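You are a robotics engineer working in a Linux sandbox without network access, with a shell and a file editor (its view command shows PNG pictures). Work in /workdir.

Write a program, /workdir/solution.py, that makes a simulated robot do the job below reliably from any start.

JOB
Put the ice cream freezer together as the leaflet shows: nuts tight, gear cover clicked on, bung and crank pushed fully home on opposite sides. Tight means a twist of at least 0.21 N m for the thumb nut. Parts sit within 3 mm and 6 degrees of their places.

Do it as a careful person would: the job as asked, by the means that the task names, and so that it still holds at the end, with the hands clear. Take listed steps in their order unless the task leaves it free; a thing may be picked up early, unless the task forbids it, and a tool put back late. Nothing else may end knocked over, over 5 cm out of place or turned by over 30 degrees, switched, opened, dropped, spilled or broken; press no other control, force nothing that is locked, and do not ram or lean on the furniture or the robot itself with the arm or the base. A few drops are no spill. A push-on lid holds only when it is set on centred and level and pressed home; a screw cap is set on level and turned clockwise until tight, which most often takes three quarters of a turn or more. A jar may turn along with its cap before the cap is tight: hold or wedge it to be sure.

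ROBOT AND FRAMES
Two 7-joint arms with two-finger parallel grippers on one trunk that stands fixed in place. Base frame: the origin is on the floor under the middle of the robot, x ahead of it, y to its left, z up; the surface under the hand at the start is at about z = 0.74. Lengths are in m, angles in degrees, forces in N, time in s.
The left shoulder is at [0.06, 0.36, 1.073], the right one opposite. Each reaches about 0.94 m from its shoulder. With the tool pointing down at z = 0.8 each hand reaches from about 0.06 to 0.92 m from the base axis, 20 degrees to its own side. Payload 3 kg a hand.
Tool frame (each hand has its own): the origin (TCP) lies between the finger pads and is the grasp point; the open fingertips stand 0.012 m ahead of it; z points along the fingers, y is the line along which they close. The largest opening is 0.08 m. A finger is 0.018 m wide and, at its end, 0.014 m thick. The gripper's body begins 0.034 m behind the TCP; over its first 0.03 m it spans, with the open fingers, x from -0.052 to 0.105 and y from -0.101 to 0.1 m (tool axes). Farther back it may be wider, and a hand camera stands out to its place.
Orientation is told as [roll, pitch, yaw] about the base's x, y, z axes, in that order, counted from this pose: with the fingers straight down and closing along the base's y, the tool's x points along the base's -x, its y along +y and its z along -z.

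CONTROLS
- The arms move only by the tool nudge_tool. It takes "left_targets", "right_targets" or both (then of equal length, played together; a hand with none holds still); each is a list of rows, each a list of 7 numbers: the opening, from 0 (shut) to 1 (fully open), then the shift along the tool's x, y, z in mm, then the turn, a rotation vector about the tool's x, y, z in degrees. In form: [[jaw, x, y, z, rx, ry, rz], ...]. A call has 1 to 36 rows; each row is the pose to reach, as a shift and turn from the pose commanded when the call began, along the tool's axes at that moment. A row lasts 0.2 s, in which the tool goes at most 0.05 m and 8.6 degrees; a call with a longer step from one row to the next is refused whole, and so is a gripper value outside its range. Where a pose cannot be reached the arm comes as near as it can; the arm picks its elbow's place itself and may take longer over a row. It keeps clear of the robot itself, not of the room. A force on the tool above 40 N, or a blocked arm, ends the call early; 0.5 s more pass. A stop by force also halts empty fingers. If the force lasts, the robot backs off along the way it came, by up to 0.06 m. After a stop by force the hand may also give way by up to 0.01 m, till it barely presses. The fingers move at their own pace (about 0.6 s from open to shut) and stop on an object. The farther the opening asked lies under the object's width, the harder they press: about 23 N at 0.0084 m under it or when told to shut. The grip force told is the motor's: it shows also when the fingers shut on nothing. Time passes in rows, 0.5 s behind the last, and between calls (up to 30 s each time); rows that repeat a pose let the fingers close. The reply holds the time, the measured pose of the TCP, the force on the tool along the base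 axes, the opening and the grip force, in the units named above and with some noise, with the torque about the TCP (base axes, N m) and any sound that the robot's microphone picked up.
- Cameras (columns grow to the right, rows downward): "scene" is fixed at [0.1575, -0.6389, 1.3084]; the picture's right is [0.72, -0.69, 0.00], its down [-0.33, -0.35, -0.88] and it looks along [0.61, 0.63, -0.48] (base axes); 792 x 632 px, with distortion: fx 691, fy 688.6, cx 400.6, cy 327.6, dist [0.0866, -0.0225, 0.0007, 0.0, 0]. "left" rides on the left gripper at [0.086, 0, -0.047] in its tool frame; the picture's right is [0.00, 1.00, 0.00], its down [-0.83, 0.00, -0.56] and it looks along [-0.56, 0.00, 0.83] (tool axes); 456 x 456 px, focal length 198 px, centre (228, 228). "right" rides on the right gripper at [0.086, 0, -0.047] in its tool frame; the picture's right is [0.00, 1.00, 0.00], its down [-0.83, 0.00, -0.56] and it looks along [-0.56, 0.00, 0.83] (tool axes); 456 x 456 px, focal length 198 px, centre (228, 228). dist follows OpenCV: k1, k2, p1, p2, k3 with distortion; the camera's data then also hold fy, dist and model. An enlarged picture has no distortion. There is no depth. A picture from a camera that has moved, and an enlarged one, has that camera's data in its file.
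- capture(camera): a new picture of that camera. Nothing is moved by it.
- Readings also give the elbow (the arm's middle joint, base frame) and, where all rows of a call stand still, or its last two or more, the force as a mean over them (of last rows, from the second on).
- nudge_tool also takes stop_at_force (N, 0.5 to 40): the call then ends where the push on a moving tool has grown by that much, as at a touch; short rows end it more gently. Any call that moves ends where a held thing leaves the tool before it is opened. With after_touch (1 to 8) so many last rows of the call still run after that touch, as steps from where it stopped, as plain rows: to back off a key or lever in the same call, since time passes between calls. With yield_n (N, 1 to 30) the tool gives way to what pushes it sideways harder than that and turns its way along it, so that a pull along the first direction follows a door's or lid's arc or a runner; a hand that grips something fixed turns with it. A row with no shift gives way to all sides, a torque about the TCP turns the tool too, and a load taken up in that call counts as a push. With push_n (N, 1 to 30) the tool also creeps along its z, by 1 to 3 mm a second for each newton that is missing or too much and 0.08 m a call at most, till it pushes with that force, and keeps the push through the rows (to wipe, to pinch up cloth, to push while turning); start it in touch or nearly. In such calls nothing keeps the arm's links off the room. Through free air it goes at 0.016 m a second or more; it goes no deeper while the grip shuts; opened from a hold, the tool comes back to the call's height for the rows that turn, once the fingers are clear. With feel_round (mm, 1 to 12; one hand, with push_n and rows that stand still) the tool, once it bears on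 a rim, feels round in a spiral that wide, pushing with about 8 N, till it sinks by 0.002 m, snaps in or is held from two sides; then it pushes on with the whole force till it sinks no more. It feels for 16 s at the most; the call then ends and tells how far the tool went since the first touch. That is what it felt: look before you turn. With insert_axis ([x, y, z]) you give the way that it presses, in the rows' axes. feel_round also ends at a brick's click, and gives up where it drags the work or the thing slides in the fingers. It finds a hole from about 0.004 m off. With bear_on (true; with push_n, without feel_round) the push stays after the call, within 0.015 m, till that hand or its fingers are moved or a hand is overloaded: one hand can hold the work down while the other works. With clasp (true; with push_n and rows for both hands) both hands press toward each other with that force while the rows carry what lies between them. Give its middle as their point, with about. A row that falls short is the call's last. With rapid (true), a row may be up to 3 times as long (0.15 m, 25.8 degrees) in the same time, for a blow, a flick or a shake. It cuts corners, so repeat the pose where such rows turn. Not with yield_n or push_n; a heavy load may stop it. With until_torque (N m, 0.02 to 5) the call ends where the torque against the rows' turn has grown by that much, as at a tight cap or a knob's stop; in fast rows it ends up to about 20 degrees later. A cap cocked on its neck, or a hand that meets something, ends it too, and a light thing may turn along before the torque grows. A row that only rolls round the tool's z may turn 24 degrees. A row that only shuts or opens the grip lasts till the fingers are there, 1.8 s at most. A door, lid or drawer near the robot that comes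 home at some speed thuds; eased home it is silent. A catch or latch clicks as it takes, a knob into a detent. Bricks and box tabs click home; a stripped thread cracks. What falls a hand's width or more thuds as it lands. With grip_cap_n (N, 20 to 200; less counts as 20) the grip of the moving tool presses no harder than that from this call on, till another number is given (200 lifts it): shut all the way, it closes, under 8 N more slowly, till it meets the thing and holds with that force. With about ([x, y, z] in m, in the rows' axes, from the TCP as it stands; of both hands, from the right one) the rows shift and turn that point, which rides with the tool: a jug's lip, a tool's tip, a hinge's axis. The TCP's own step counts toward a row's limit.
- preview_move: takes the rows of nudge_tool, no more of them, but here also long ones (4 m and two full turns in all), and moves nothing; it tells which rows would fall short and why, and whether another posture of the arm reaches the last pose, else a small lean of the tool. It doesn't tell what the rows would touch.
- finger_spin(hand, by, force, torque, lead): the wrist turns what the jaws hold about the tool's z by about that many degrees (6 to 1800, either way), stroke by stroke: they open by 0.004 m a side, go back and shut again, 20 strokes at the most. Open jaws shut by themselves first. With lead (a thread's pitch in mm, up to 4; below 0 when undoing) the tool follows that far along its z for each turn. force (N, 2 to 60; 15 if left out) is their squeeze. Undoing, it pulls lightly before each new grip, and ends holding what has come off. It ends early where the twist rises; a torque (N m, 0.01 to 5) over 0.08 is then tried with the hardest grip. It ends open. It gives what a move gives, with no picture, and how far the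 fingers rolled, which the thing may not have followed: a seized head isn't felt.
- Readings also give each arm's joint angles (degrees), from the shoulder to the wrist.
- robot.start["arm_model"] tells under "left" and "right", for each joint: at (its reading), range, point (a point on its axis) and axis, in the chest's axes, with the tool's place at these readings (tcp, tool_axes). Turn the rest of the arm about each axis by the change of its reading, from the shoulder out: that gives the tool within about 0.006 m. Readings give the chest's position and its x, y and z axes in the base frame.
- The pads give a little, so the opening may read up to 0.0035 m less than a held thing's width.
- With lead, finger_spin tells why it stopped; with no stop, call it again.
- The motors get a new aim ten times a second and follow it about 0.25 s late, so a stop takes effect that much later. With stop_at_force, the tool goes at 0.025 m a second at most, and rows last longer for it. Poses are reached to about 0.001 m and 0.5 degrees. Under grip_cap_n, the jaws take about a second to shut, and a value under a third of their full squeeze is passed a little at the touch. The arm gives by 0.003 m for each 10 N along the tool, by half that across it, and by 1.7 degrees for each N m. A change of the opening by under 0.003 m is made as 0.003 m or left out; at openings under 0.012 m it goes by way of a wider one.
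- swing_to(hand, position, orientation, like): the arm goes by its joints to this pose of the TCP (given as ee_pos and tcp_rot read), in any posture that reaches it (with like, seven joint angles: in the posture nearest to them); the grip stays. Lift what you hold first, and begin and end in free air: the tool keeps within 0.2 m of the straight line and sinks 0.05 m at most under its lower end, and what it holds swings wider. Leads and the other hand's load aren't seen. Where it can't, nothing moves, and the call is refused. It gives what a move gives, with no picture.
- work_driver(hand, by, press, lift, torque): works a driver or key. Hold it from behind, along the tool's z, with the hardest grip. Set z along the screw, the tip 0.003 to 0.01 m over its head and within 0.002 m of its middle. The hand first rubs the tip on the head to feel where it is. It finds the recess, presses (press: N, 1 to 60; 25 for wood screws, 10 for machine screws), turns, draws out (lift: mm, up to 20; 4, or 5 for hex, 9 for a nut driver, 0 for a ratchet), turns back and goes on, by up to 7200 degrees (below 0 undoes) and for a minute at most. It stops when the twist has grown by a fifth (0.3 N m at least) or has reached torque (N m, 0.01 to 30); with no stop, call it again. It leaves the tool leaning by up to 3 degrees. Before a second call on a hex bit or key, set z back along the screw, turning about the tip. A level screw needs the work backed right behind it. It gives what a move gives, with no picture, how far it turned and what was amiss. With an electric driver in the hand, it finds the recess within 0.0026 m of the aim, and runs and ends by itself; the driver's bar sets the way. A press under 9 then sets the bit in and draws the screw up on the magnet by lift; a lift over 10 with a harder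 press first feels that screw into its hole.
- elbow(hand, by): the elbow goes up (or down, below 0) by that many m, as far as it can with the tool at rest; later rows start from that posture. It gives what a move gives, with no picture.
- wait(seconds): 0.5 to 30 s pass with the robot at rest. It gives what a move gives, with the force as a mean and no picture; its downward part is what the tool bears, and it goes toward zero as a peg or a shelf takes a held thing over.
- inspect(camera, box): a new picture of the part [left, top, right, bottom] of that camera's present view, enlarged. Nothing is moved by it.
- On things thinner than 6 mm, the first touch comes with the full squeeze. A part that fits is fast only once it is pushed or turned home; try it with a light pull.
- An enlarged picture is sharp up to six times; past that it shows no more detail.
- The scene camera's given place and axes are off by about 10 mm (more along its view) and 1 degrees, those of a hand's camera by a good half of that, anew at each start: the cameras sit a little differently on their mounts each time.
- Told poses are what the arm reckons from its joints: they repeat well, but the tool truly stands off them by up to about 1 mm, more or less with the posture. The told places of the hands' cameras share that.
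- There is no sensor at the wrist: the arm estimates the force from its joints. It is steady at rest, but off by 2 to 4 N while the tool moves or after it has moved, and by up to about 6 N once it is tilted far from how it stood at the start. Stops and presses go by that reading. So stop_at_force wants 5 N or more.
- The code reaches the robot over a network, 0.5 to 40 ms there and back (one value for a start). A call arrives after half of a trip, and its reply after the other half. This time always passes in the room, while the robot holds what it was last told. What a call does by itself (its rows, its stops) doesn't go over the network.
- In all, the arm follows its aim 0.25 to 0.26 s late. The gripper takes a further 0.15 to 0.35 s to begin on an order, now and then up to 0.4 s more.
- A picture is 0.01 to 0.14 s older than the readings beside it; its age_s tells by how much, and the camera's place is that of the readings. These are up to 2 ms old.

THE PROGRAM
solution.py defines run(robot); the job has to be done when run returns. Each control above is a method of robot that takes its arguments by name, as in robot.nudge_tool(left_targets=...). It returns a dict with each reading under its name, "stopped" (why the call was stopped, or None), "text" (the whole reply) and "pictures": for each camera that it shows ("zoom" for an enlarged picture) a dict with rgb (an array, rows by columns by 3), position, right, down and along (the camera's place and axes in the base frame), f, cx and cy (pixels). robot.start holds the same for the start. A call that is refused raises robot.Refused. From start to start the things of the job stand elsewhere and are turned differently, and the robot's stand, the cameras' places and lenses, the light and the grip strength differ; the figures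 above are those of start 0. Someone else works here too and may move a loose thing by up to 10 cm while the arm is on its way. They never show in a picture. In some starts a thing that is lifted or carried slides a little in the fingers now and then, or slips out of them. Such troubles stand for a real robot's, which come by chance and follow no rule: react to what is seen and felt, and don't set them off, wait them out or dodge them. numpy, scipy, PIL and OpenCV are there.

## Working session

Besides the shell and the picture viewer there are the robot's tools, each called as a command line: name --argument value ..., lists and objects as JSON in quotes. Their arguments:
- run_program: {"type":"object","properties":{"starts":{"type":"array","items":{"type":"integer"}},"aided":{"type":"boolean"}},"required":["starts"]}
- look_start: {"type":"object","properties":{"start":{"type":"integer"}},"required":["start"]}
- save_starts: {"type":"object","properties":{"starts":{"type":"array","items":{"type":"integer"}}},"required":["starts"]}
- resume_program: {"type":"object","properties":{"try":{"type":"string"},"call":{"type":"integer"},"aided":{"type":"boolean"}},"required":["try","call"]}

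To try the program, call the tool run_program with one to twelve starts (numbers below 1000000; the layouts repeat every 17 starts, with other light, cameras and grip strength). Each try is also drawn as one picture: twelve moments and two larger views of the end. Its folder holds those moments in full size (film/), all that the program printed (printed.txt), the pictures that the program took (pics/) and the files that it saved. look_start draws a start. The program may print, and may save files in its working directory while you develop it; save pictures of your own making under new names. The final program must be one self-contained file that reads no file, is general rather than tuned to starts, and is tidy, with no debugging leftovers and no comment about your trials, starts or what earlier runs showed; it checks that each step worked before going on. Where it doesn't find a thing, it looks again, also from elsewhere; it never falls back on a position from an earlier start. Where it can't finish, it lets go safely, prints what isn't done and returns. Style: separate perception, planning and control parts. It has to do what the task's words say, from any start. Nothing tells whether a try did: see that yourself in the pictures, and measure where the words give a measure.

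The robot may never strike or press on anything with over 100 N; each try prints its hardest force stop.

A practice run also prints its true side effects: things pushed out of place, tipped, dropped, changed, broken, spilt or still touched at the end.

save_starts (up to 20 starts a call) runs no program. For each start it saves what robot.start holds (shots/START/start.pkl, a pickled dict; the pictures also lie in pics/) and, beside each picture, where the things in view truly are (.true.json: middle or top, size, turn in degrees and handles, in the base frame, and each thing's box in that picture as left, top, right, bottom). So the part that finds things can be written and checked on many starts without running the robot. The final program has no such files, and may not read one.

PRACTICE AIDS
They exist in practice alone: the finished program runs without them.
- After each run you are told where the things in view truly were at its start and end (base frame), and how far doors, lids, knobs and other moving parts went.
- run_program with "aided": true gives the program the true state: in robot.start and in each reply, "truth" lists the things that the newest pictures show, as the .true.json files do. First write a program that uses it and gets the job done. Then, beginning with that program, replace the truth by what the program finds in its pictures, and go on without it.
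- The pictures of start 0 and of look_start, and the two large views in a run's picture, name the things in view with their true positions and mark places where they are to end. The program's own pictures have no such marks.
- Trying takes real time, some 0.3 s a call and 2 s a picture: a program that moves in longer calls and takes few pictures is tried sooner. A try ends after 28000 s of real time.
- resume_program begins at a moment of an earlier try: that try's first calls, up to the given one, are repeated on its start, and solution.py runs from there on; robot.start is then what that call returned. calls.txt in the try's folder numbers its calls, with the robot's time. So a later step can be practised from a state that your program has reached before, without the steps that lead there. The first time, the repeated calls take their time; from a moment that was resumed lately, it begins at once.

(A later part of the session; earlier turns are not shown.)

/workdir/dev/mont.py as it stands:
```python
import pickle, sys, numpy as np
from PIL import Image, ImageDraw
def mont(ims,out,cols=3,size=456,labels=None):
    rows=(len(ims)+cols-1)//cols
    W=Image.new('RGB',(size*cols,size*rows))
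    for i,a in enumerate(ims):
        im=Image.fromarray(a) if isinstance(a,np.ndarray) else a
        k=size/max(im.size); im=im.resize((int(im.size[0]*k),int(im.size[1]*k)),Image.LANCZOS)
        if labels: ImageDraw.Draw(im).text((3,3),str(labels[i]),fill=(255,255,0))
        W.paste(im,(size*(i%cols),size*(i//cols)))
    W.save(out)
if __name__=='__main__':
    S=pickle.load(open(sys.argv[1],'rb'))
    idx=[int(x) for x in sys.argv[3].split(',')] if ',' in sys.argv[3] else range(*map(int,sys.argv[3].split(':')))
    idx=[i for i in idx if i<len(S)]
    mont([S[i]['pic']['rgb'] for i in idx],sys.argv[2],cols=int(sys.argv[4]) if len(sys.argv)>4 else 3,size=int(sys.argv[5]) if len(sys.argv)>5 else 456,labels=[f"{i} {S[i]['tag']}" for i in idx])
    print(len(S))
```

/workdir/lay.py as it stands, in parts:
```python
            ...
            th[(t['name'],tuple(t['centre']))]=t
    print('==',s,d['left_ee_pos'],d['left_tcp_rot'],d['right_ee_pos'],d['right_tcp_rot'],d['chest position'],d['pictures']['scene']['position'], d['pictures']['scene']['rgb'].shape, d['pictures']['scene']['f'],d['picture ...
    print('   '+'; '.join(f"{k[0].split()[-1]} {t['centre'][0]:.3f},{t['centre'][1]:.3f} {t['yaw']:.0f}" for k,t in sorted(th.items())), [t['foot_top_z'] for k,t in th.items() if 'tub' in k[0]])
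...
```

View /workdir/pics/m1.png

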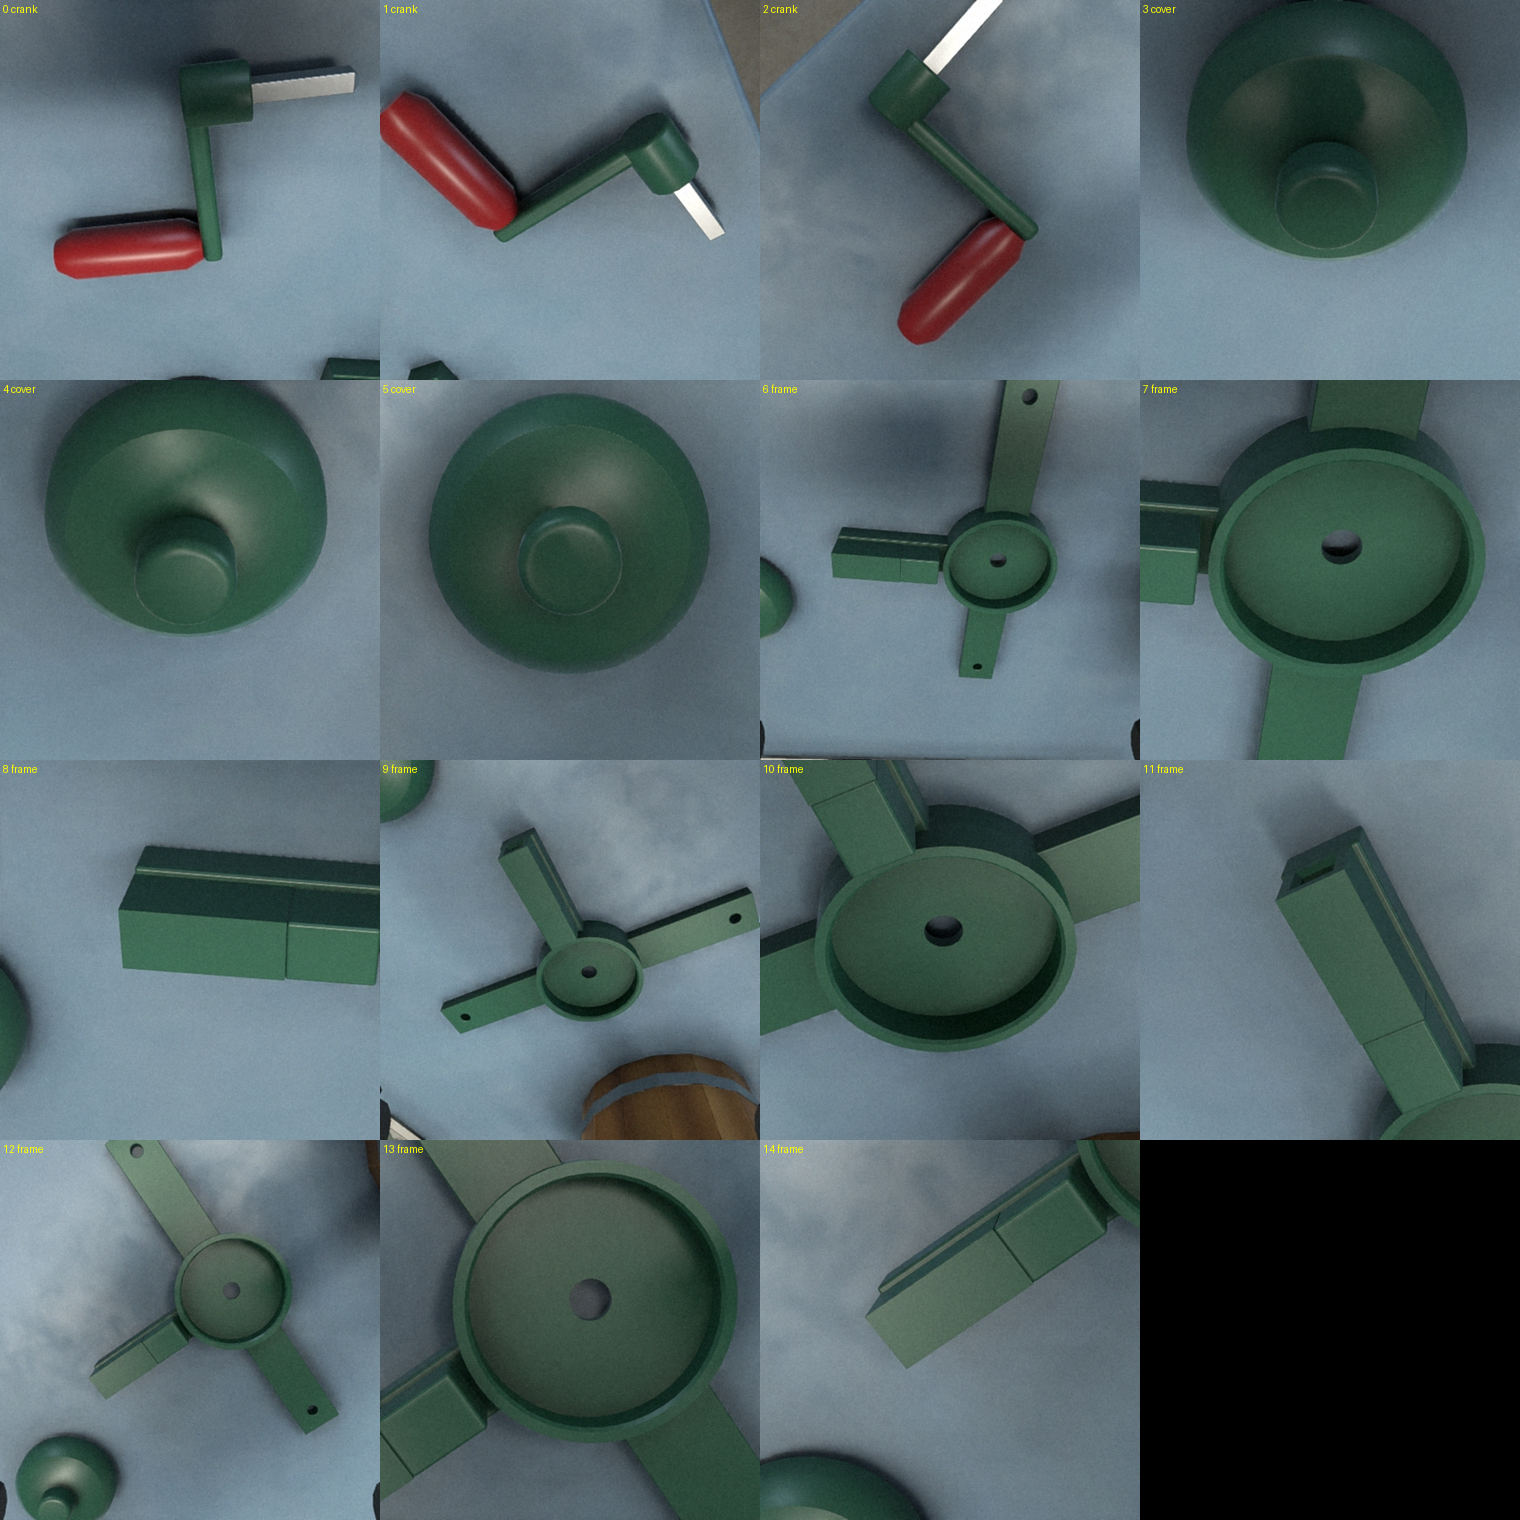

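View /workdir/pics/m2.png

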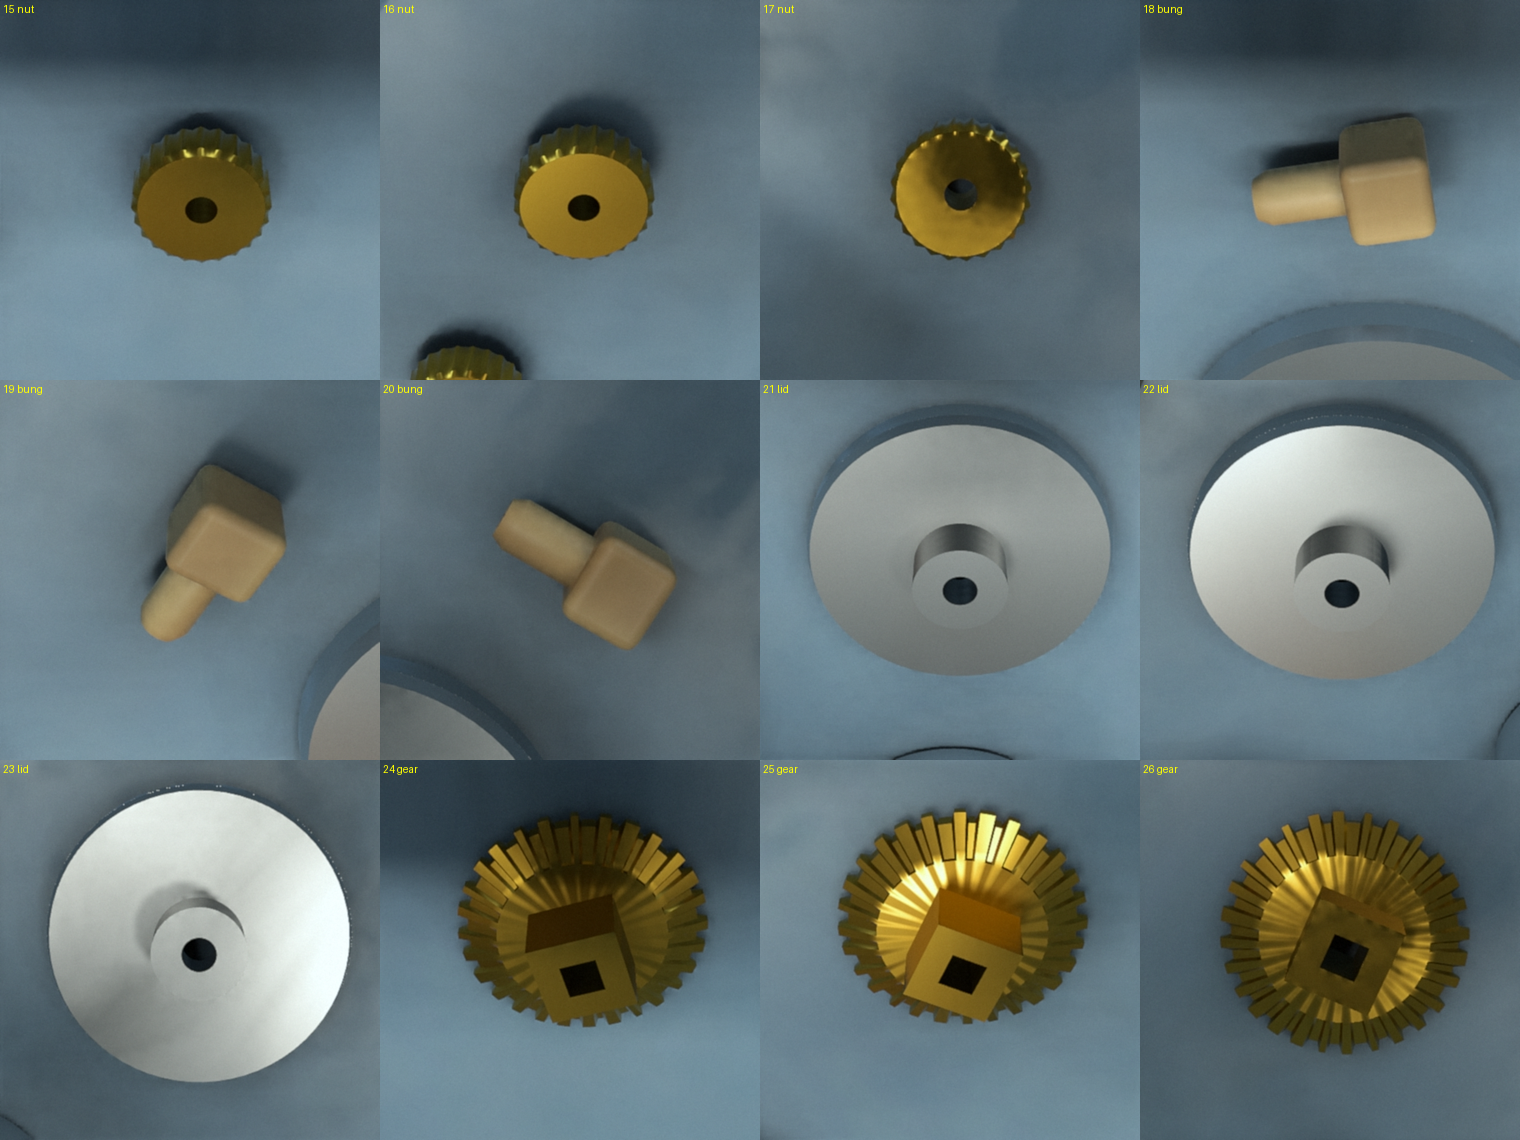

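View /workdir/pics/m3.png

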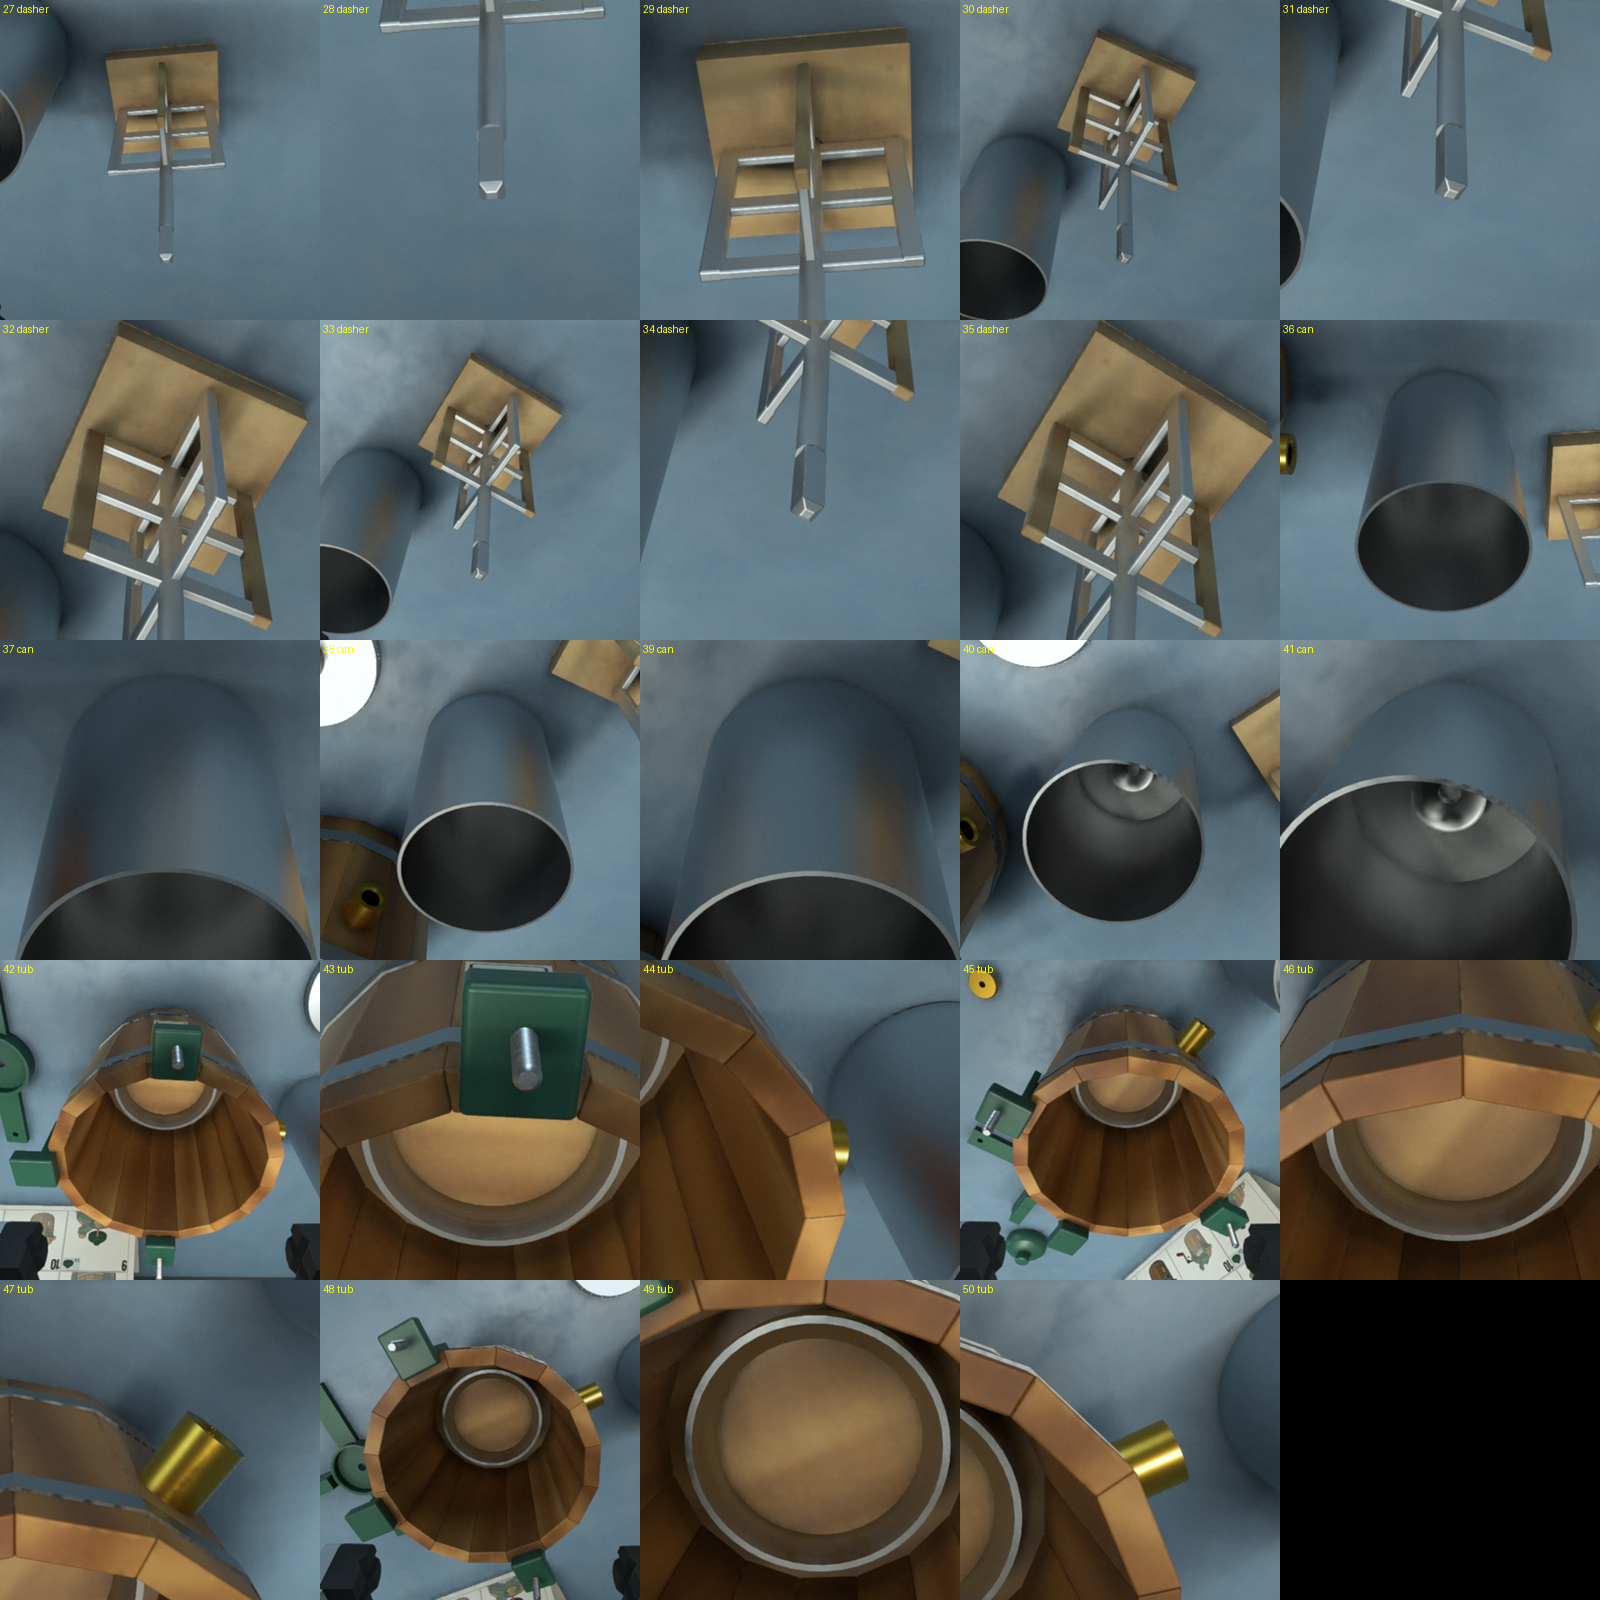

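```bash
cd /workdir/dev; cat > p1_geometry.py <<'EOF'
import itertools
from dataclasses import dataclass, field

import cv2
import numpy as np
from scipy.spatial import cKDTree
from scipy.spatial.transform import Rotation

# ----------------------------------------------------------------------------
# Geometry: poses are 4 x 4 matrices, lengths are in m, angles in degrees
# ----------------------------------------------------------------------------

MM = 0.001
X, Y, Z = np.eye(3)


def unit(v):
    v = np.asarray(v, float)
    return v / (np.linalg.norm(v, axis=-1, keepdims=True) + 1e-12)


def pose(position=(0, 0, 0), axes=None):
    T = np.eye(4)
    T[:3, 3] = position
    if axes is not None:
        T[:3, :3] = axes
    return T


def shift(x=0.0, y=0.0, z=0.0):
    return pose((x, y, z))


def turn(axis, degrees):
    return pose(axes=Rotation.from_rotvec(np.asarray(axis, float) * degrees, degrees=True).as_matrix())


def twist(v):
    """Pose made of a shift and a rotation vector (radians)."""
    return pose(v[:3], Rotation.from_rotvec(v[3:]).as_matrix())


def inverse(T):
    return pose(-T[:3, :3].T @ T[:3, 3], T[:3, :3].T)


def apply(T, points):
    return np.asarray(points, float) @ T[:3, :3].T + T[:3, 3]


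def moved(T, offset):
    """The pose shifted along the base axes."""
    return pose(offset) @ T


def rotation_of(T):
    return Rotation.from_matrix(T[:3, :3]).as_rotvec(degrees=True)


def heading(T):
    return float(np.degrees(np.arctan2(T[1, 0], T[0, 0])))


def lean(T):
    return float(np.degrees(np.arccos(np.clip(T[2, 2], -1, 1))))


def wrap(degrees, period=360.0):
    return (degrees + period / 2) % period - period / 2


def apart(A, B):
    """Distance and angle between two poses."""
    D = inverse(A) @ B
    return float(np.linalg.norm(D[:3, 3])), float(np.linalg.norm(rotation_of(D)))


def between(A, B, share):
    D = inverse(A) @ B
    return A @ twist(share * np.r_[D[:3, 3], np.radians(rotation_of(D))])


def flat(x, y, z, yaw=0.0):
    return shift(x, y, z) @ turn(Z, yaw)


ALONG_X = turn(Y, 90)


class Shape:
    """A part as solids (boxes and bodies of revolution) and as the edges that show in pictures.

    All measures given to it are in mm.
    """

    def __init__(self):
        self.boxes, self.lathes = [], []
        self.points, self.tangents, self.labels, self.outlines = [], [], [], []
        self._skin = None

    def box(self, low, high, colour, frame=None):
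        frame = np.eye(4) if frame is None else frame
        self.boxes.append((frame, np.array(low) * MM, np.array(high) * MM, colour))

    def lathe(self, profile, colour, frame=None):
        """The profile lists (radius, height) and runs out along the bottom, up, and back in."""
        frame = np.eye(4) if frame is None else frame
        self.lathes.append((frame, np.array(profile, float) * MM, colour))

    def _edge(self, points, tangents, label, frame):
        frame = np.eye(4) if frame is None else frame
        self.points.append(apply(frame, points * MM))
        self.tangents.append(tangents @ frame[:3, :3].T)
        self.labels += [label] * len(points)

    def ring(self, radius, height, count, label="", frame=None):
        a = (np.arange(count) + 0.5) * 2 * np.pi / count
        c, s = np.cos(a), np.sin(a)
        self._edge(np.c_[radius * c, radius * s, np.full(count, height)], np.c_[-s, c, 0 * a], label, frame)

    def line(self, a, b, count, label="", frame=None):
        a, b = np.array(a, float), np.array(b, float)
        share = (np.arange(count)[:, None] + 1.0) / (count + 1.0)
        self._edge(a + share * (b - a), np.tile(unit(b - a), (count, 1)), label, frame)

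    def loop(self, corners, count, label="", frame=None):
        for a, b in zip(corners, list(corners[1:]) + [corners[0]]):
            self.line(a, b, count, label, frame)

    def outline(self, low, high, count, label="", frame=None):
        """The two contour lines of a cone between two (radius, height) pairs."""
        frame = np.eye(4) if frame is None else frame
        self.outlines.append((frame, np.array(low) * MM, np.array(high) * MM, count, label))

    def edges(self, eye):
        """Points, tangents and labels of all edges as seen from the eye (in the part's frame)."""
        points, tangents, labels = list(self.points), list(self.tangents), list(self.labels)
        for frame, (r0, z0), (r1, z1), count, label in self.outlines:
            e = apply(inverse(frame), eye)
            radius_at_eye = r0 + (r1 - r0) * (e[2] - z0) / (z1 - z0)
            half = np.arccos(np.clip(radius_at_eye / (np.hypot(e[0], e[1]) + 1e-9), -1, 1))
            share = (np.arange(count)[:, None] + 1.0) / (count + 1.0)
            for a in np.arctan2(e[1], e[0]) + np.array([half, -half]):
                ends = apply(frame, [[r * np.cos(a), r * np.sin(a), z] for r, z in ((r0, z0), (r1, z1))])
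                points.append(ends[0] + share * (ends[1] - ends[0]))
                tangents.append(np.tile(unit(ends[1] - ends[0]), (count, 1)))
                labels += [label] * count
        return np.vstack(points), np.vstack(tangents), np.array(labels)

    def hides(self, points, eye, slack=1.5 * MM):
        """Which of the points this shape hides from the eye."""
        hidden = np.zeros(len(points), bool)
        length = np.linalg.norm(eye - points, axis=1)
        for frame, low, high, _ in self.boxes:
            back = inverse(frame)
            o = apply(back, points)
            d = unit(apply(back, eye) - o) + 1e-9
            t0, t1 = (low + 0.2 * MM - o) / d, (high - 0.2 * MM - o) / d
            enter, leave = np.minimum(t0, t1).max(1), np.maximum(t0, t1).min(1)
            hidden |= (enter < leave) & (leave > slack) & (enter < length)
        for frame, profile, _ in self.lathes:
            back = inverse(frame)
            o = apply(back, points)
            d = unit(apply(back, eye) - o) + 1e-9
            for (r0, z0), (r1, z1) in zip(profile[:-1], profile[1:]):
                if abs(z1 - z0) < 1e-6:
                    t = (z0 - o[:, 2]) / d[:, 2]
                    r = np.hypot(o[:, 0] + t * d[:, 0], o[:, 1] + t * d[:, 1])
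                    hidden |= (t > slack) & (t < length) & (r > min(r0, r1)) & (r < max(r0, r1))
                    continue
                slope = (r1 - r0) / (z1 - z0)
                r = r0 + slope * (o[:, 2] - z0)
                a = d[:, 0] ** 2 + d[:, 1] ** 2 - (slope * d[:, 2]) ** 2 + 1e-12
                b = o[:, 0] * d[:, 0] + o[:, 1] * d[:, 1] - r * slope * d[:, 2]
                root = b * b - a * (o[:, 0] ** 2 + o[:, 1] ** 2 - r * r)
                for sign in (-1, 1):
                    t = (-b + sign * np.sqrt(np.maximum(root, 0))) / a
                    z = o[:, 2] + t * d[:, 2]
                    hidden |= (root > 1e-7) & (t > slack) & (t < length) & (z > min(z0, z1)) & (z < max(z0, z1))
        return hidden

    def skin(self, spacing=4 * MM):
        """Points on the surface, with their normals and colours."""
        if self._skin is not None:
            return self._skin
        points, normals, colours = [], [], []

        def add(frame, p, n, colour):
            points.append(apply(frame, p))
            normals.append(np.broadcast_to(n, p.shape) @ frame[:3, :3].T)
            colours.extend([colour] * len(p))

        def spread(a, b):
            count = max(1, int(np.ceil(abs(b - a) / spacing)))
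            return a + (b - a) * (np.arange(count) + 0.5) / count

        for frame, low, high, colour in self.boxes:
            for k, (side, sign) in itertools.product(range(3), ((low, -1), (high, 1))):
                ticks = [[side[k]] if i == k else spread(low[i], high[i]) for i in range(3)]
                add(frame, np.array(list(itertools.product(*ticks))), sign * np.eye(3)[k], colour)
        for frame, profile, colour in self.lathes:
            for a, b in zip(profile[:-1], profile[1:]):
                along, length = unit(b - a), np.linalg.norm(b - a)
                for r, z in a + spread(0, length)[:, None] * along:
                    w = spread(0, 2 * np.pi * max(r, 3 * MM)) / max(r, 3 * MM)
                    c, s = np.cos(w), np.sin(w)
                    add(frame, np.c_[r * c, r * s, 0 * w + z], np.c_[along[1] * c, along[1] * s, 0 * w - along[0]], colour)
        self._skin = np.vstack(points), np.vstack(normals), np.array(colours)
        return self._skin

    def distance(self, points):
        """Distance from the points to the shape's boxes and solid cylinders; 0 inside them."""
        best = np.full(len(points), np.inf)
        for frame, low, high, _ in self.boxes:
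            p = apply(inverse(frame), points)
            best = np.minimum(best, np.linalg.norm(np.maximum(np.maximum(low - p, p - high), 0), axis=1))
        for frame, profile, _ in self.lathes:
            p = apply(inverse(frame), points)
            out = np.maximum(np.hypot(p[:, 0], p[:, 1]) - profile[:, 0].max(), 0)
            up = np.maximum(np.maximum(profile[:, 1].min() - p[:, 2], p[:, 2] - profile[:, 1].max()), 0)
            best = np.minimum(best, np.hypot(out, up))
        return best
EOF
cat > shapes_par.py <<'EOF'
from p1_geometry import *
PAR={}
def frame(q):
    s=Shape()
    s.lathe([(q['rh'],0),(q['ro'],0),(q['ro'],q['hh']),(q['ri'],q['hh']),(q['ri'],q['hf']),(q['rh'],q['hf']),(q['rh'],0)],'green')
    s.ring(q['ro'],q['hh'],40); s.ring(q['ri2'],q['hh'],40); s.ring(q['ri'],q['hf'],40); s.ring(q['rh'],q['hf'],16); s.ring(q['ro'],0,40)
    w,t,L=q['w'],q['t'],q['L']
    for k in (1,-1):
        s.box((-w,min(k*36,k*L),0),(w,max(k*36,k*L),t),'green')
        for z in (0,t):
            for j in (1,-1): s.line((j*w,k*38,z),(j*w,k*L,z),12)
            s.line((-w,k*L,z),(w,k*L,z),6)
        s.ring(q['rs'],t,12,frame=shift(y=k*q['ys']*MM))
    ws,hs,Ls=q['ws'],q['hs'],q['Ls']
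    s.box((36,-q['wb'],0),(Ls,q['wb'],t),'green'); s.box((q['x0'],-ws,t),(Ls,ws,hs),'green')
    for j in (1,-1):
        s.line((q['x0'],j*ws,hs),(Ls,j*ws,hs),12); s.line((38,j*q['wb'],0),(Ls,j*q['wb'],0),12); s.line((Ls,j*ws,t),(Ls,j*ws,hs),4)
    s.line((Ls,-ws,hs),(Ls,ws,hs),6); s.line((q['x0'],-ws,hs),(q['x0'],ws,hs),6); s.line((q['x1'],-ws,hs),(q['x1'],ws,hs),6)
    a,zc=q['a'],q['zc']
    s.loop([(Ls,-a,zc-a),(Ls,a,zc-a),(Ls,a,zc+a),(Ls,-a,zc+a)],4)
    return s
PAR['frame']=(frame,dict(rh=5.5,ro=37,ri=33,ri2=33.5,hh=22,hf=10,w=14,t=11,L=118,rs=4,ys=104,ws=9.5,hs=31,Ls=107,wb=11,x0=39,x1=64,a=5,zc=21))
def crank(q):
    s=Shape(); F=ALONG_X
    a=q['a']; L=q['L']; rh=q['rh']; lh=q['lh']; d=q['d']; rg=q['rg']
    s.box((-L,-a,-a),(0,a,a),'steel')
    for j in (1,-1):
        for k in (1,-1): s.line((-L,j*a,k*a),(0,j*a,k*a),8)
        s.line((-L,j*a,-a),(-L,j*a,a),3); s.line((-L,-a,j*a),(-L,a,j*a),3)
    s.lathe([(0,0),(rh,0),(rh,lh),(0,lh)],'green',F); s.outline((rh,1),(rh,lh-1),6,frame=F); s.ring(rh-.5,0,20,frame=F); s.ring(rh-.5,lh,20,frame=F)
    s.box((q['x0'],-q['wa'],-q['la']),(q['x1'],q['wa'],0),'green')
    for x in (q['x0'],q['x1']):
        for j in (1,-1): s.line((x,j*q['wa'],-14),(x,j*q['wa'],-62),8)
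    G=shift(z=-d*MM)@F
    s.lathe([(0,q['x1']),(q['re'],q['x1']),(rg,q['g0']),(rg,q['g1']),(q['re'],q['g2']),(0,q['g2'])],'red',G)
    s.outline((rg,q['g0']),(rg,q['g1']),12,frame=G); s.outline((rg,q['g1']),(q['re'],q['g2']),3,frame=G); s.outline((q['re'],q['x1']),(rg,q['g0']),3,frame=G); s.ring(q['re'],q['g2'],14,frame=G)
    return s
PAR['crank']=(crank,dict(a=4.5,L=38,rh=12,lh=26,d=72,rg=12,x0=18,x1=26,wa=7,la=78,re=7,g0=34,g1=88,g2=96))
def cover(q):
    s=Shape()
    s.lathe([(0,0),(q['r'],0),(q['r'],q['h0']),(q['r1'],q['h1']),(q['rk'],28),(q['rk'],42),(0,42)],'green')
    s.ring(q['r'],q['h0'],40); s.ring(q['r1'],q['h1'],40); s.ring(q['rk'],q['hk'],24)
    return s
PAR['cover']=(cover,dict(r=37.5,h0=8,r1=34,h1=18,rk=12,hk=40))
def nut(q):
    s=Shape()
    s.lathe([(3,0),(9,0),(9,4),(13.5,4),(13.5,14),(q['r'],q['h']),(3,q['h']),(3,0)],'brass')
    s.ring(q['r'],q['h'],32); s.ring(q['rh'],q['h'],20)
    return s
PAR['nut']=(nut,dict(r=12.5,h=15,rh=3))
def bung(q):
    s=Shape(); a=q['a']; l=q['l']; F=shift(z=10*MM)@ALONG_X; r=q['r']
    s.box((-l,-a,10-a),(0,a,10+a),'wood'); s.lathe([(0,0),(r,0),(r,q['l1']),(q['r2'],q['l2']),(0,q['l2'])],'wood',F)
    s.outline((r,0),(r,q['l1']),8,frame=F); s.ring(q['r2'],q['l2'],14,frame=F)
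    b=a-.6
    for j in (1,-1):
        for k in (1,-1): s.line((-l,j*b,10+k*b),(0,j*b,10+k*b),5)
        for x in (-l+.6,-.6): s.line((x,j*b,10-a),(x,j*b,10+a),5); s.line((x,-a,10+j*b),(x,a,10+j*b),5)
    return s
PAR['bung']=(bung,dict(a=10,l=18,r=6,l1=16,r2=4.5,l2=19))
def lid(q):
    s=Shape()
    s.lathe([(5,0),(51.5,0),(51.5,q['h']-2),(q['r'],q['h']),(q['rk'],q['h']),(q['rk'],q['hk']),(q['rh'],q['hk']),(q['rh'],0)],'steel')
    s.ring(q['r'],q['h'],48); s.ring(q['rk'],q['hk'],24); s.ring(q['rk'],q['h'],24); s.ring(q['rh'],q['hk'],24); s.outline((q['rk'],q['h']),(q['rk'],q['hk']),4)
    return s
PAR['lid']=(lid,dict(r=49.5,h=12,rk=15,hk=28,rh=5.5))
def gear(q):
    s=Shape(); a=q['a']; h=q['h']; b=q['b']
    s.lathe([(0,0),(28,0),(28,2),(q['r1'],q['h1']),(0,q['h1'])],'brass'); s.box((-a,-a,6),(a,a,h),'brass')
    sq=lambda a,z:[(a,a,z),(-a,a,z),(-a,-a,z),(a,-a,z)]
    s.loop(sq(a,h),7); s.loop(sq(b,h),5); s.ring(q['r1'],q['h1'],30)
    for p,r in zip(sq(a,8),sq(a,h)): s.line(p,r,4)
    return s
PAR['gear']=(gear,dict(a=10,h=22,b=4,r1=20,h1=7))
def can(q):
    s=Shape()
    s.lathe([(0,0),(q['r'],0),(q['r'],q['h']),(q['ri'],q['h']),(q['ri'],3),(0,3)],'steel')
    s.ring(q['r'],q['h'],48); s.ring(q['ri'],q['h'],48); s.outline((q['r'],5),(q['r'],q['h']),14)
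    return s
PAR['can']=(can,dict(r=46,ri=44.5,h=140))
def dasher(q):
    s=Shape(); r=q['r']; a=q['a']; h0=q['h0']; h1=q['h1']; h2=q['h2']; ht=q['ht']; w=q['w']; ww=q['ww']
    s.lathe([(0,0),(r,0),(r,h0),(0,h0)],'steel'); s.box((-a,-a,h0),(a,a,h1),'steel')
    s.outline((r,ht+4),(r,h0),12)
    sq=lambda a,z:[(a,a,z),(-a,a,z),(-a,-a,z),(a,-a,z)]
    for p,p2 in zip(sq(a,h0),sq(a,h1)): s.line(p,p2,6)
    s.loop(sq(a,h1),3); s.loop(sq(q['b'],h2),2)
    for k in (1,-1):
        for F,t,W in ((turn(Z,90-90*k),q['t'],w),(turn(Z,90*k),q['t'],ww)):
            s.box((0,-t,ht-8),(W,t,ht),'steel',F); s.box((W-7,-t,20),(W,t,ht),'steel',F)
            for j in (1,-1):
                s.line((7,j*t,ht),(W-8,j*t,ht),6,frame=F)
        for j in (1,-1):
            s.line((k*w,j*q['t'],q['hb']),(k*w,j*q['t'],ht),10); s.line((j*q['tw'],k*ww,q['hb']),(j*q['tw'],k*ww,ht),10)
    return s
PAR['dasher']=(dasher,dict(r=4.5,a=3.5,h0=170,h1=191,h2=194,b=1.8,ht=115,w=40,ww=40.5,t=1.5,tw=2.5,hb=25))
def tub(q):
    s=Shape(); h=q['h']
    s.lathe([(0,0),(q['rb']*.985,0),(q['ro']*.985,h),(q['ri'],h),(q['rb']-12,12),(0,12)],'wood')
    poly=lambda r,z:[(r*np.cos(a),r*np.sin(a),z) for a in np.radians(11.25+22.5*np.arange(16))]
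    s.loop(poly(q['ro'],h),4); s.loop(poly(q['ri'],h),4); s.loop(poly(q['rb'],0),3)
    hl=q['hl']
    for k in (90,-90,0):
        F=turn(Z,k); w=q['wl']; x0=q['x0']; x1=q['x1'] if k else q['x2']
        s.box((x0,-w,hl-12),(x1,w,hl),'green',F)
        s.loop([(x0,-w,hl),(x1,-w,hl),(x1,w,hl),(x0,w,hl)],5,frame=F)
        if k:
            G=F@shift(q['ys']*MM); s.lathe([(q['rs'],hl),(q['rs'],q['hs']),(0,q['hs'])],'steel',G); s.outline((q['rs'],hl+2),(q['rs'],q['hs']-2),8,frame=G); s.ring(q['rs']-.5,q['hs'],8,frame=G)
    G=shift(z=q['zp']*MM)@turn(Y,-90)
    s.lathe([(q['rp'],80),(q['rp'],q['xp']),(q['rq'],q['xp']),(q['rq'],80)],'brass',G)
    s.outline((q['rp'],92),(q['rp'],q['xp']),6,frame=G); s.ring(q['rp'],q['xp'],20,frame=G); s.ring(q['rq'],q['xp'],20,frame=G)
    s.ring(q['rr'],q['hr'],40); s.ring(q['rr2'],q['hr'],40); s.ring(q['rf'],q['hf'],40)
    return s
PAR['tub']=(tub,dict(h=165,ro=92,ri=80,rb=80,hl=176,wl=15,x0=86,x1=116,x2=116,ys=104,rs=3,hs=199,zp=100,rp=10,rq=6.5,xp=110,rr=57,rr2=54,hr=35,rf=47,hf=12))
def block(q):
    s=Shape(); a=q['a']; h=q['h']; s.box((-a,-a,0),(a,a,h),'wood')
    sq=lambda a,z:[(a,a,z),(-a,a,z),(-a,-a,z),(a,-a,z)]
    s.loop(sq(a,h),12); s.loop(sq(a,0),12)
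    return s
PAR['block']=(block,dict(a=48,h=22))
EOF
cat > meas.py <<'EOF'
import pickle, sys, json
from shapes_par import *
from mont import mont
from scipy.ndimage import map_coordinates
class V:
    def __init__(s,shot):
        p=shot['pic']; s.rgb=p['rgb']; s.f=p['f']; s.cx=p['cx']; s.cy=p['cy']; s.hand=shot['hand']; s.tag=shot['tag']
        R=np.c_[p['right'],p['down'],p['along']]; s.T=pose(p['position'],Rotation.from_matrix(R).as_matrix())
        s.im=cv2.GaussianBlur(np.sqrt(s.rgb.astype(np.float32)+4)*16,(0,0),0.8); s.read=shot['read']
    def cam(s,M): return s.T@twist(M[s.hand][:6])
    def proj(s,C,P,k=0):
        c=apply(inverse(C),P); return c[:,:2]/c[:,2:]*s.f*(1+k)+[s.cx-.5,s.cy-.5], c[:,2]
def measure(v,M,shape,T,rng):
    C=v.cam(M); eye=apply(inverse(T),C[:3,3]); P,Tn,_=shape.edges(eye)
    uv,z=v.proj(C,apply(T,P)); t=v.proj(C,apply(T,P+1e-4*Tn))[0]-uv; t=unit(t); n=np.c_[-t[:,1],t[:,0]]
    ok=(~shape.hides(P,eye))&(uv.min(1)>4)&(uv[:,0]<v.rgb.shape[1]-5)&(uv[:,1]<v.rgb.shape[0]-5)&(z>0.02)
    idx=np.where(ok)[0]
    if not len(idx): return None
    px=v.f/np.median(z[idx]); R=int(max(3,rng*px))+1
    o=np.arange(-R,R+1); prof=0
    for a in (-2,-1,0,1,2):
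        g=(uv[idx,None]+o[None,:,None]*n[idx,None]+a*t[idx,None]).astype(np.float32)
        prof=prof+cv2.remap(v.im,g[...,0],g[...,1],cv2.INTER_LINEAR,borderMode=cv2.BORDER_REPLICATE)/5
    g=np.linalg.norm(prof[:,2:]-prof[:,:-2],axis=2)/2; o=o[1:-1]
    pk=np.zeros_like(g,bool); pk[:,1:-1]=(g[:,1:-1]>g[:,:-2])&(g[:,1:-1]>=g[:,2:])
    sc=np.where(pk&(g>2.0),np.sqrt(g)*np.exp(-.5*(o/(0.6*R))**2),0); k=np.clip(sc.argmax(1),1,len(o)-2); i=np.arange(len(idx)); good=sc.max(1)>0
    d=o[k]+0.5*(g[i,k-1]-g[i,k+1])/(g[i,k-1]-2*g[i,k]+g[i,k+1]-1e-9)
    idx=idx[good]; return idx,(uv[idx]+d[good,None]*n[idx]),n[idx],px
def fit(jobs,M,sched,free_cam=True,free_shape=True,verbose=True):
    # jobs: dict(name,views,T,q,dof,fix)
    for rng in sched:
        obs=[[(v,measure(v,M,PAR[j['name']][0](j['q']),j['T'],rng)) for v in j['views']] for j in jobs]
        obs=[[(v,o) for v,o in ob if o is not None] for ob in obs]
        def res(j,ob,M,T,q):
            sh=PAR[j['name']][0](q); out=[]
            for v,(idx,u,n,px) in ob:
                C=v.cam(M); P=sh.edges(apply(inverse(T),C[:3,3]))[0][idx]
                out.append(((v.proj(C,apply(T,P),M[v.hand][6])[0]-u)*n).sum(1)/px/MM)
            return np.concatenate(out)
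        for it in range(2):
            hands=list(M); nc=7*len(hands); cols=[]; n=nc
            for j in jobs:
                keys=[k for k in j['q'] if k not in j.get('fix',())] if free_shape else []
                cols.append((n,keys)); n+=len(j['dof'])+len(keys)
            H=np.zeros((n,n)); b=np.zeros(n); stats=[]
            for j,ob,(c0,keys) in zip(jobs,obs,cols):
                r=res(j,ob,M,j['T'],j['q']); J=np.zeros((len(r),n))
                if free_cam:
                    for hi,h in enumerate(hands):
                        if not any(v.hand==h for v,_ in ob): continue
                        for k in range(6):
                            M2={a:x.copy() for a,x in M.items()}; M2[h][k]+=1e-5; J[:,7*hi+k]=(res(j,ob,M2,j['T'],j['q'])-r)/1e-5
                def step(T,e): return pose(T[:3,3])@twist(e)@pose(axes=T[:3,:3])
                for a,k in enumerate(j['dof']):
                    e=np.zeros(6); e[k]=1e-5; J[:,c0+a]=(res(j,ob,M,step(j['T'],e),j['q'])-r)/1e-5
                    H[c0+a,c0+a]+=1/0.02**2
                for a,k in enumerate(keys):
                    q=dict(j['q']); q[k]+=.01; cc=c0+len(j['dof'])+a; J[:,cc]=(res(j,ob,M,j['T'],q)-r)/.01; H[cc,cc]+=1/1.5**2
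                s=max(0.25,rng/MM/3); w=1/(1+(r/s)**2)**2/0.3**2/5
                H+=J.T@(J*w[:,None]); b-=J.T@(w*r); stats.append((j['name'],len(r),round(float(np.median(abs(r))),2)))
            for hi,h in enumerate(hands):
                pr=1/np.array([.005]*3+[.01]*3+[1e-3])**2; sl=slice(7*hi,7*hi+7); H[sl,sl]+=np.diag(pr)
                if free_cam: b[sl]-=pr*M[h]
            d=np.linalg.solve(H,b)
            for hi,h in enumerate(hands): M[h]=M[h]+d[7*hi:7*hi+7]
            for j,(c0,keys) in zip(jobs,cols):
                e=np.zeros(6); e[j['dof']]=d[c0:c0+len(j['dof'])]; j['T']=step(j['T'],e)
                for a,k in enumerate(keys): j['q'][k]+=d[c0+len(j['dof'])+a]
    if verbose:
        print(stats); print({h:(np.round(m[:3]/MM,2),np.round(np.degrees(m[3:6]),2)) for h,m in M.items()})
        for j in jobs: print(j['name'],np.round(j['T'][:3,3],4),round(heading(j['T']),2),{k:round(float(x),2) for k,x in j['q'].items()})
def draw(v,M,j,k=2):
    sh=PAR[j['name']][0](j['q']); C=v.cam(M); eye=apply(inverse(j['T']),C[:3,3]); P=sh.edges(eye)[0]; P=P[~sh.hides(P,eye)]
    im=cv2.resize(v.rgb,None,fx=k,fy=k,interpolation=cv2.INTER_CUBIC)
    for u in v.proj(C,apply(j['T'],P))[0]:
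        if abs(u).max()<5000: cv2.circle(im,tuple(int(x) for x in ((u+.5)*k-.5)*16),32,(255,0,255),-1,cv2.LINE_AA,4)
    return im
def load(path): return [V(s) for s in pickle.load(open(path,'rb'))]
EOF
cat > m1.py <<'EOF'
from meas import *
VS=load('../runs/004_start0/shots.pkl')
for v in VS[::3]: print(v.tag,[t['centre'] for t in v.read['truth'] if 'tub' in t['name']],end=';')
M={'left':np.zeros(7),'right':np.zeros(7)}
def job(n,T,dof,tag=None,fix=()): return dict(name=n,views=[v for v in VS if v.tag==(tag or n)],T=T,q=dict(PAR[n][1]),dof=dof,fix=fix)
J=[job('frame',flat(.75,-.122,.74,-95)@shift(-.035),[0,1,5]),job('crank',flat(.599,-.276,.752,-83)@turn(X,90)@shift(-.029,0,.036),[0,1,5]),job('cover',flat(.788,-.272,.74),[0,1]),
 job('nut',flat(.577,.187,.74),[0,1],fix=['h']),job('bung',flat(.583,.291,.74,-81),[0,1,5]),job('lid',flat(.674,.299,.74),[0,1],fix=['hk']),job('gear',flat(.661,.439,.74,-73),[0,1,5],fix=['h']),
 job('can',flat(.816,.296,.74),[0,1],fix=['h']),job('dasher',flat(.861,.423,.744,-85),[0,1,5],fix=['h2']),job('block',flat(.861,.423,.74,-85),[0,1,5],'dasher'),job('tub',flat(.773,.101,.74,-93),[0,1,5],fix=['hs'])]
fit([j for j in J if j['name'] in('frame','lid','can','nut','crank')],M,[.008,.006,.004,.003],free_shape=False)
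fit(J,M,[.005,.004,.003,.003,.002,.002,.0015,.001,.001])
pickle.dump((M,[{k:v for k,v in j.items() if k!='views'} for j in J]),open('m1.pkl','wb'))
ims=[draw(j['views'][i],M,j) for j in J for i in ([0] if j['name']!='tub' else [3,6])]
mont(ims,'../pics/m1.png',4,400)
EOF
time python3 m1.py
```

```text
crank [[0.77, 0.102, 0.839]];cover [[0.77, 0.102, 0.839]];frame [[0.77, 0.102, 0.839]];frame [[0.77, 0.102, 0.839]];frame [[0.77, 0.102, 0.839]];nut [[0.77, 0.102, 0.839]];bung [[0.773, 0.101, 0.84]];lid [[0.773, 0.101, 0.84]];gear [[0.773, 0.101, 0.84]];dasher [[0.773, 0.101, 0.84]];dasher [[0.773, 0.101, 0.84]];dasher [[0.773, 0.101, 0.84]];can [[0.773, 0.101, 0.84]];can [[0.773, 0.101, 0.84]];tub [[0.773, 0.101, 0.84]];tub [[0.773, 0.101, 0.84]];tub [[0.773, 0.101, 0.84]];[('frame', 1240, 0.78), ('crank', 333, 0.72), ('nut', 156, 0.47), ('lid', 327, 0.13), ('can', 562, 0.31)]
{'left': (array([-1.25, -1.6 , -9.17]), array([-0.59, -0.32, -0.59])), 'right': (array([-0.72,  2.22, -1.64]), array([-0.01,  0.22,  0.89]))}
frame [ 0.7532 -0.0873  0.74  ] -96.46 {'rh': 5.5, 'ro': 37.0, 'ri': 33.0, 'ri2': 33.5, 'hh': 22.0, 'hf': 10.0, 'w': 14.0, 't': 11.0, 'L': 118.0, 'rs': 4.0, 'ys': 104.0, 'ws': 9.5, 'hs': 31.0, 'Ls': 107.0, 'wb': 11.0, 'x0': 39.0, 'x1': 64.0, 'a': 5.0, 'zc': 21.0}
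crank [ 0.559  -0.2511  0.752 ] -83.9 {'a': 4.5, 'L': 38.0, 'rh': 12.0, 'lh': 26.0, 'd': 72.0, 'rg': 12.0, 'x0': 18.0, 'x1': 26.0, 'wa': 7.0, 'la': 78.0, 're': 7.0, 'g0': 34.0, 'g1': 88.0, 'g2': 96.0}
nut [0.5771 0.1873 0.74  ] 0.0 {'r': 12.5, 'h': 15.0, 'rh': 3.0}
lid [0.6742 0.2994 0.74  ] 0.0 {'r': 49.5, 'h': 12.0, 'rk': 15.0, 'hk': 28.0, 'rh': 5.5}
can [0.816  0.2962 0.74  ] 0.0 {'r': 46.0, 'ri': 44.5, 'h': 140.0}
[('frame', 1299, 0.25), ('crank', 270, 0.17), ('cover', 169, 0.3), ('nut', 152, 0.09), ('bung', 154, 0.13), ('lid', 325, 0.07), ('gear', 252, 0.08), ('can', 458, 0.13), ('dasher', 1057, 0.15), ('block', 380, 0.13), ('tub', 1401, 0.22)]
{'left': (array([-1.55,  0.14, -8.5 ]), array([-0.23, -0.25, -0.48])), 'right': (array([0.17, 1.14, 0.06]), array([-0.51,  0.33, -0.57]))}
frame [ 0.7531 -0.0858  0.74  ] -95.07 {'rh': 5.88, 'ro': 37.27, 'ri': 35.08, 'ri2': 33.73, 'hh': 18.43, 'hf': 3.41, 'w': 14.87, 't': 4.21, 'L': 124.38, 'rs': 0.03, 'ys': 106.05, 'ws': 9.48, 'hs': 26.52, 'Ls': 110.03, 'wb': 12.36, 'x0': 40.68, 'x1': 66.3, 'a': 7.53, 'zc': 19.91}
crank [ 0.557  -0.2511  0.752 ] -82.34 {'a': 3.52, 'L': 39.16, 'rh': 10.53, 'lh': 27.09, 'd': 72.88, 'rg': 12.35, 'x0': 18.18, 'x1': 24.31, 'wa': 6.23, 'la': 78.0, 're': 6.24, 'g0': 35.84, 'g1': 92.31, 'g2': 97.09}
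cover [ 0.7894 -0.2712  0.74  ] 0.0 {'r': 38.7, 'h0': 6.08, 'r1': 33.63, 'h1': 14.98, 'rk': 13.03, 'hk': 37.63}
nut [0.5773 0.1872 0.74  ] 0.0 {'r': 13.1, 'h': 15.0, 'rh': 3.23}
bung [0.5832 0.2912 0.74  ] -79.13 {'a': 10.12, 'l': 18.48, 'r': 5.99, 'l1': 16.14, 'r2': 4.25, 'l2': 18.76}
lid [0.6741 0.2995 0.74  ] 0.0 {'r': 49.21, 'h': 11.97, 'rk': 15.05, 'hk': 28.0, 'rh': 5.33}
gear [0.6612 0.4392 0.74  ] -73.0 {'a': 9.58, 'h': 22.0, 'b': 3.85, 'r1': 19.24, 'h1': 6.62}
can [0.8162 0.2962 0.74  ] 0.0 {'r': 44.35, 'ri': 44.36, 'h': 140.0}
dasher [0.8609 0.4241 0.744 ] -84.71 {'r': 4.52, 'a': 3.43, 'h0': 170.16, 'h1': 192.31, 'h2': 194.0, 'b': 1.52, 'ht': 111.17, 'w': 40.66, 'ww': 40.1, 't': 1.63, 'tw': 2.58, 'hb': 24.9}
block [0.8611 0.424  0.74  ] -84.5 {'a': 45.19, 'h': 20.86}
tub [0.7732 0.1043 0.74  ] -91.96 {'h': 164.13, 'ro': 92.33, 'ri': 80.35, 'rb': 79.28, 'hl': 176.71, 'wl': 15.13, 'x0': 84.59, 'x1': 116.16, 'x2': 116.04, 'ys': 103.16, 'rs': 1.44, 'hs': 199.0, 'zp': 107.11, 'rp': 10.42, 'rq': 3.03, 'xp': 109.96, 'rr': 55.79, 'rr2': 55.79, 'hr': 36.0, 'rf': 46.72, 'hf': 13.98}
real	0m10.301s
user	0m14.685s
sys	0m0.436s
```

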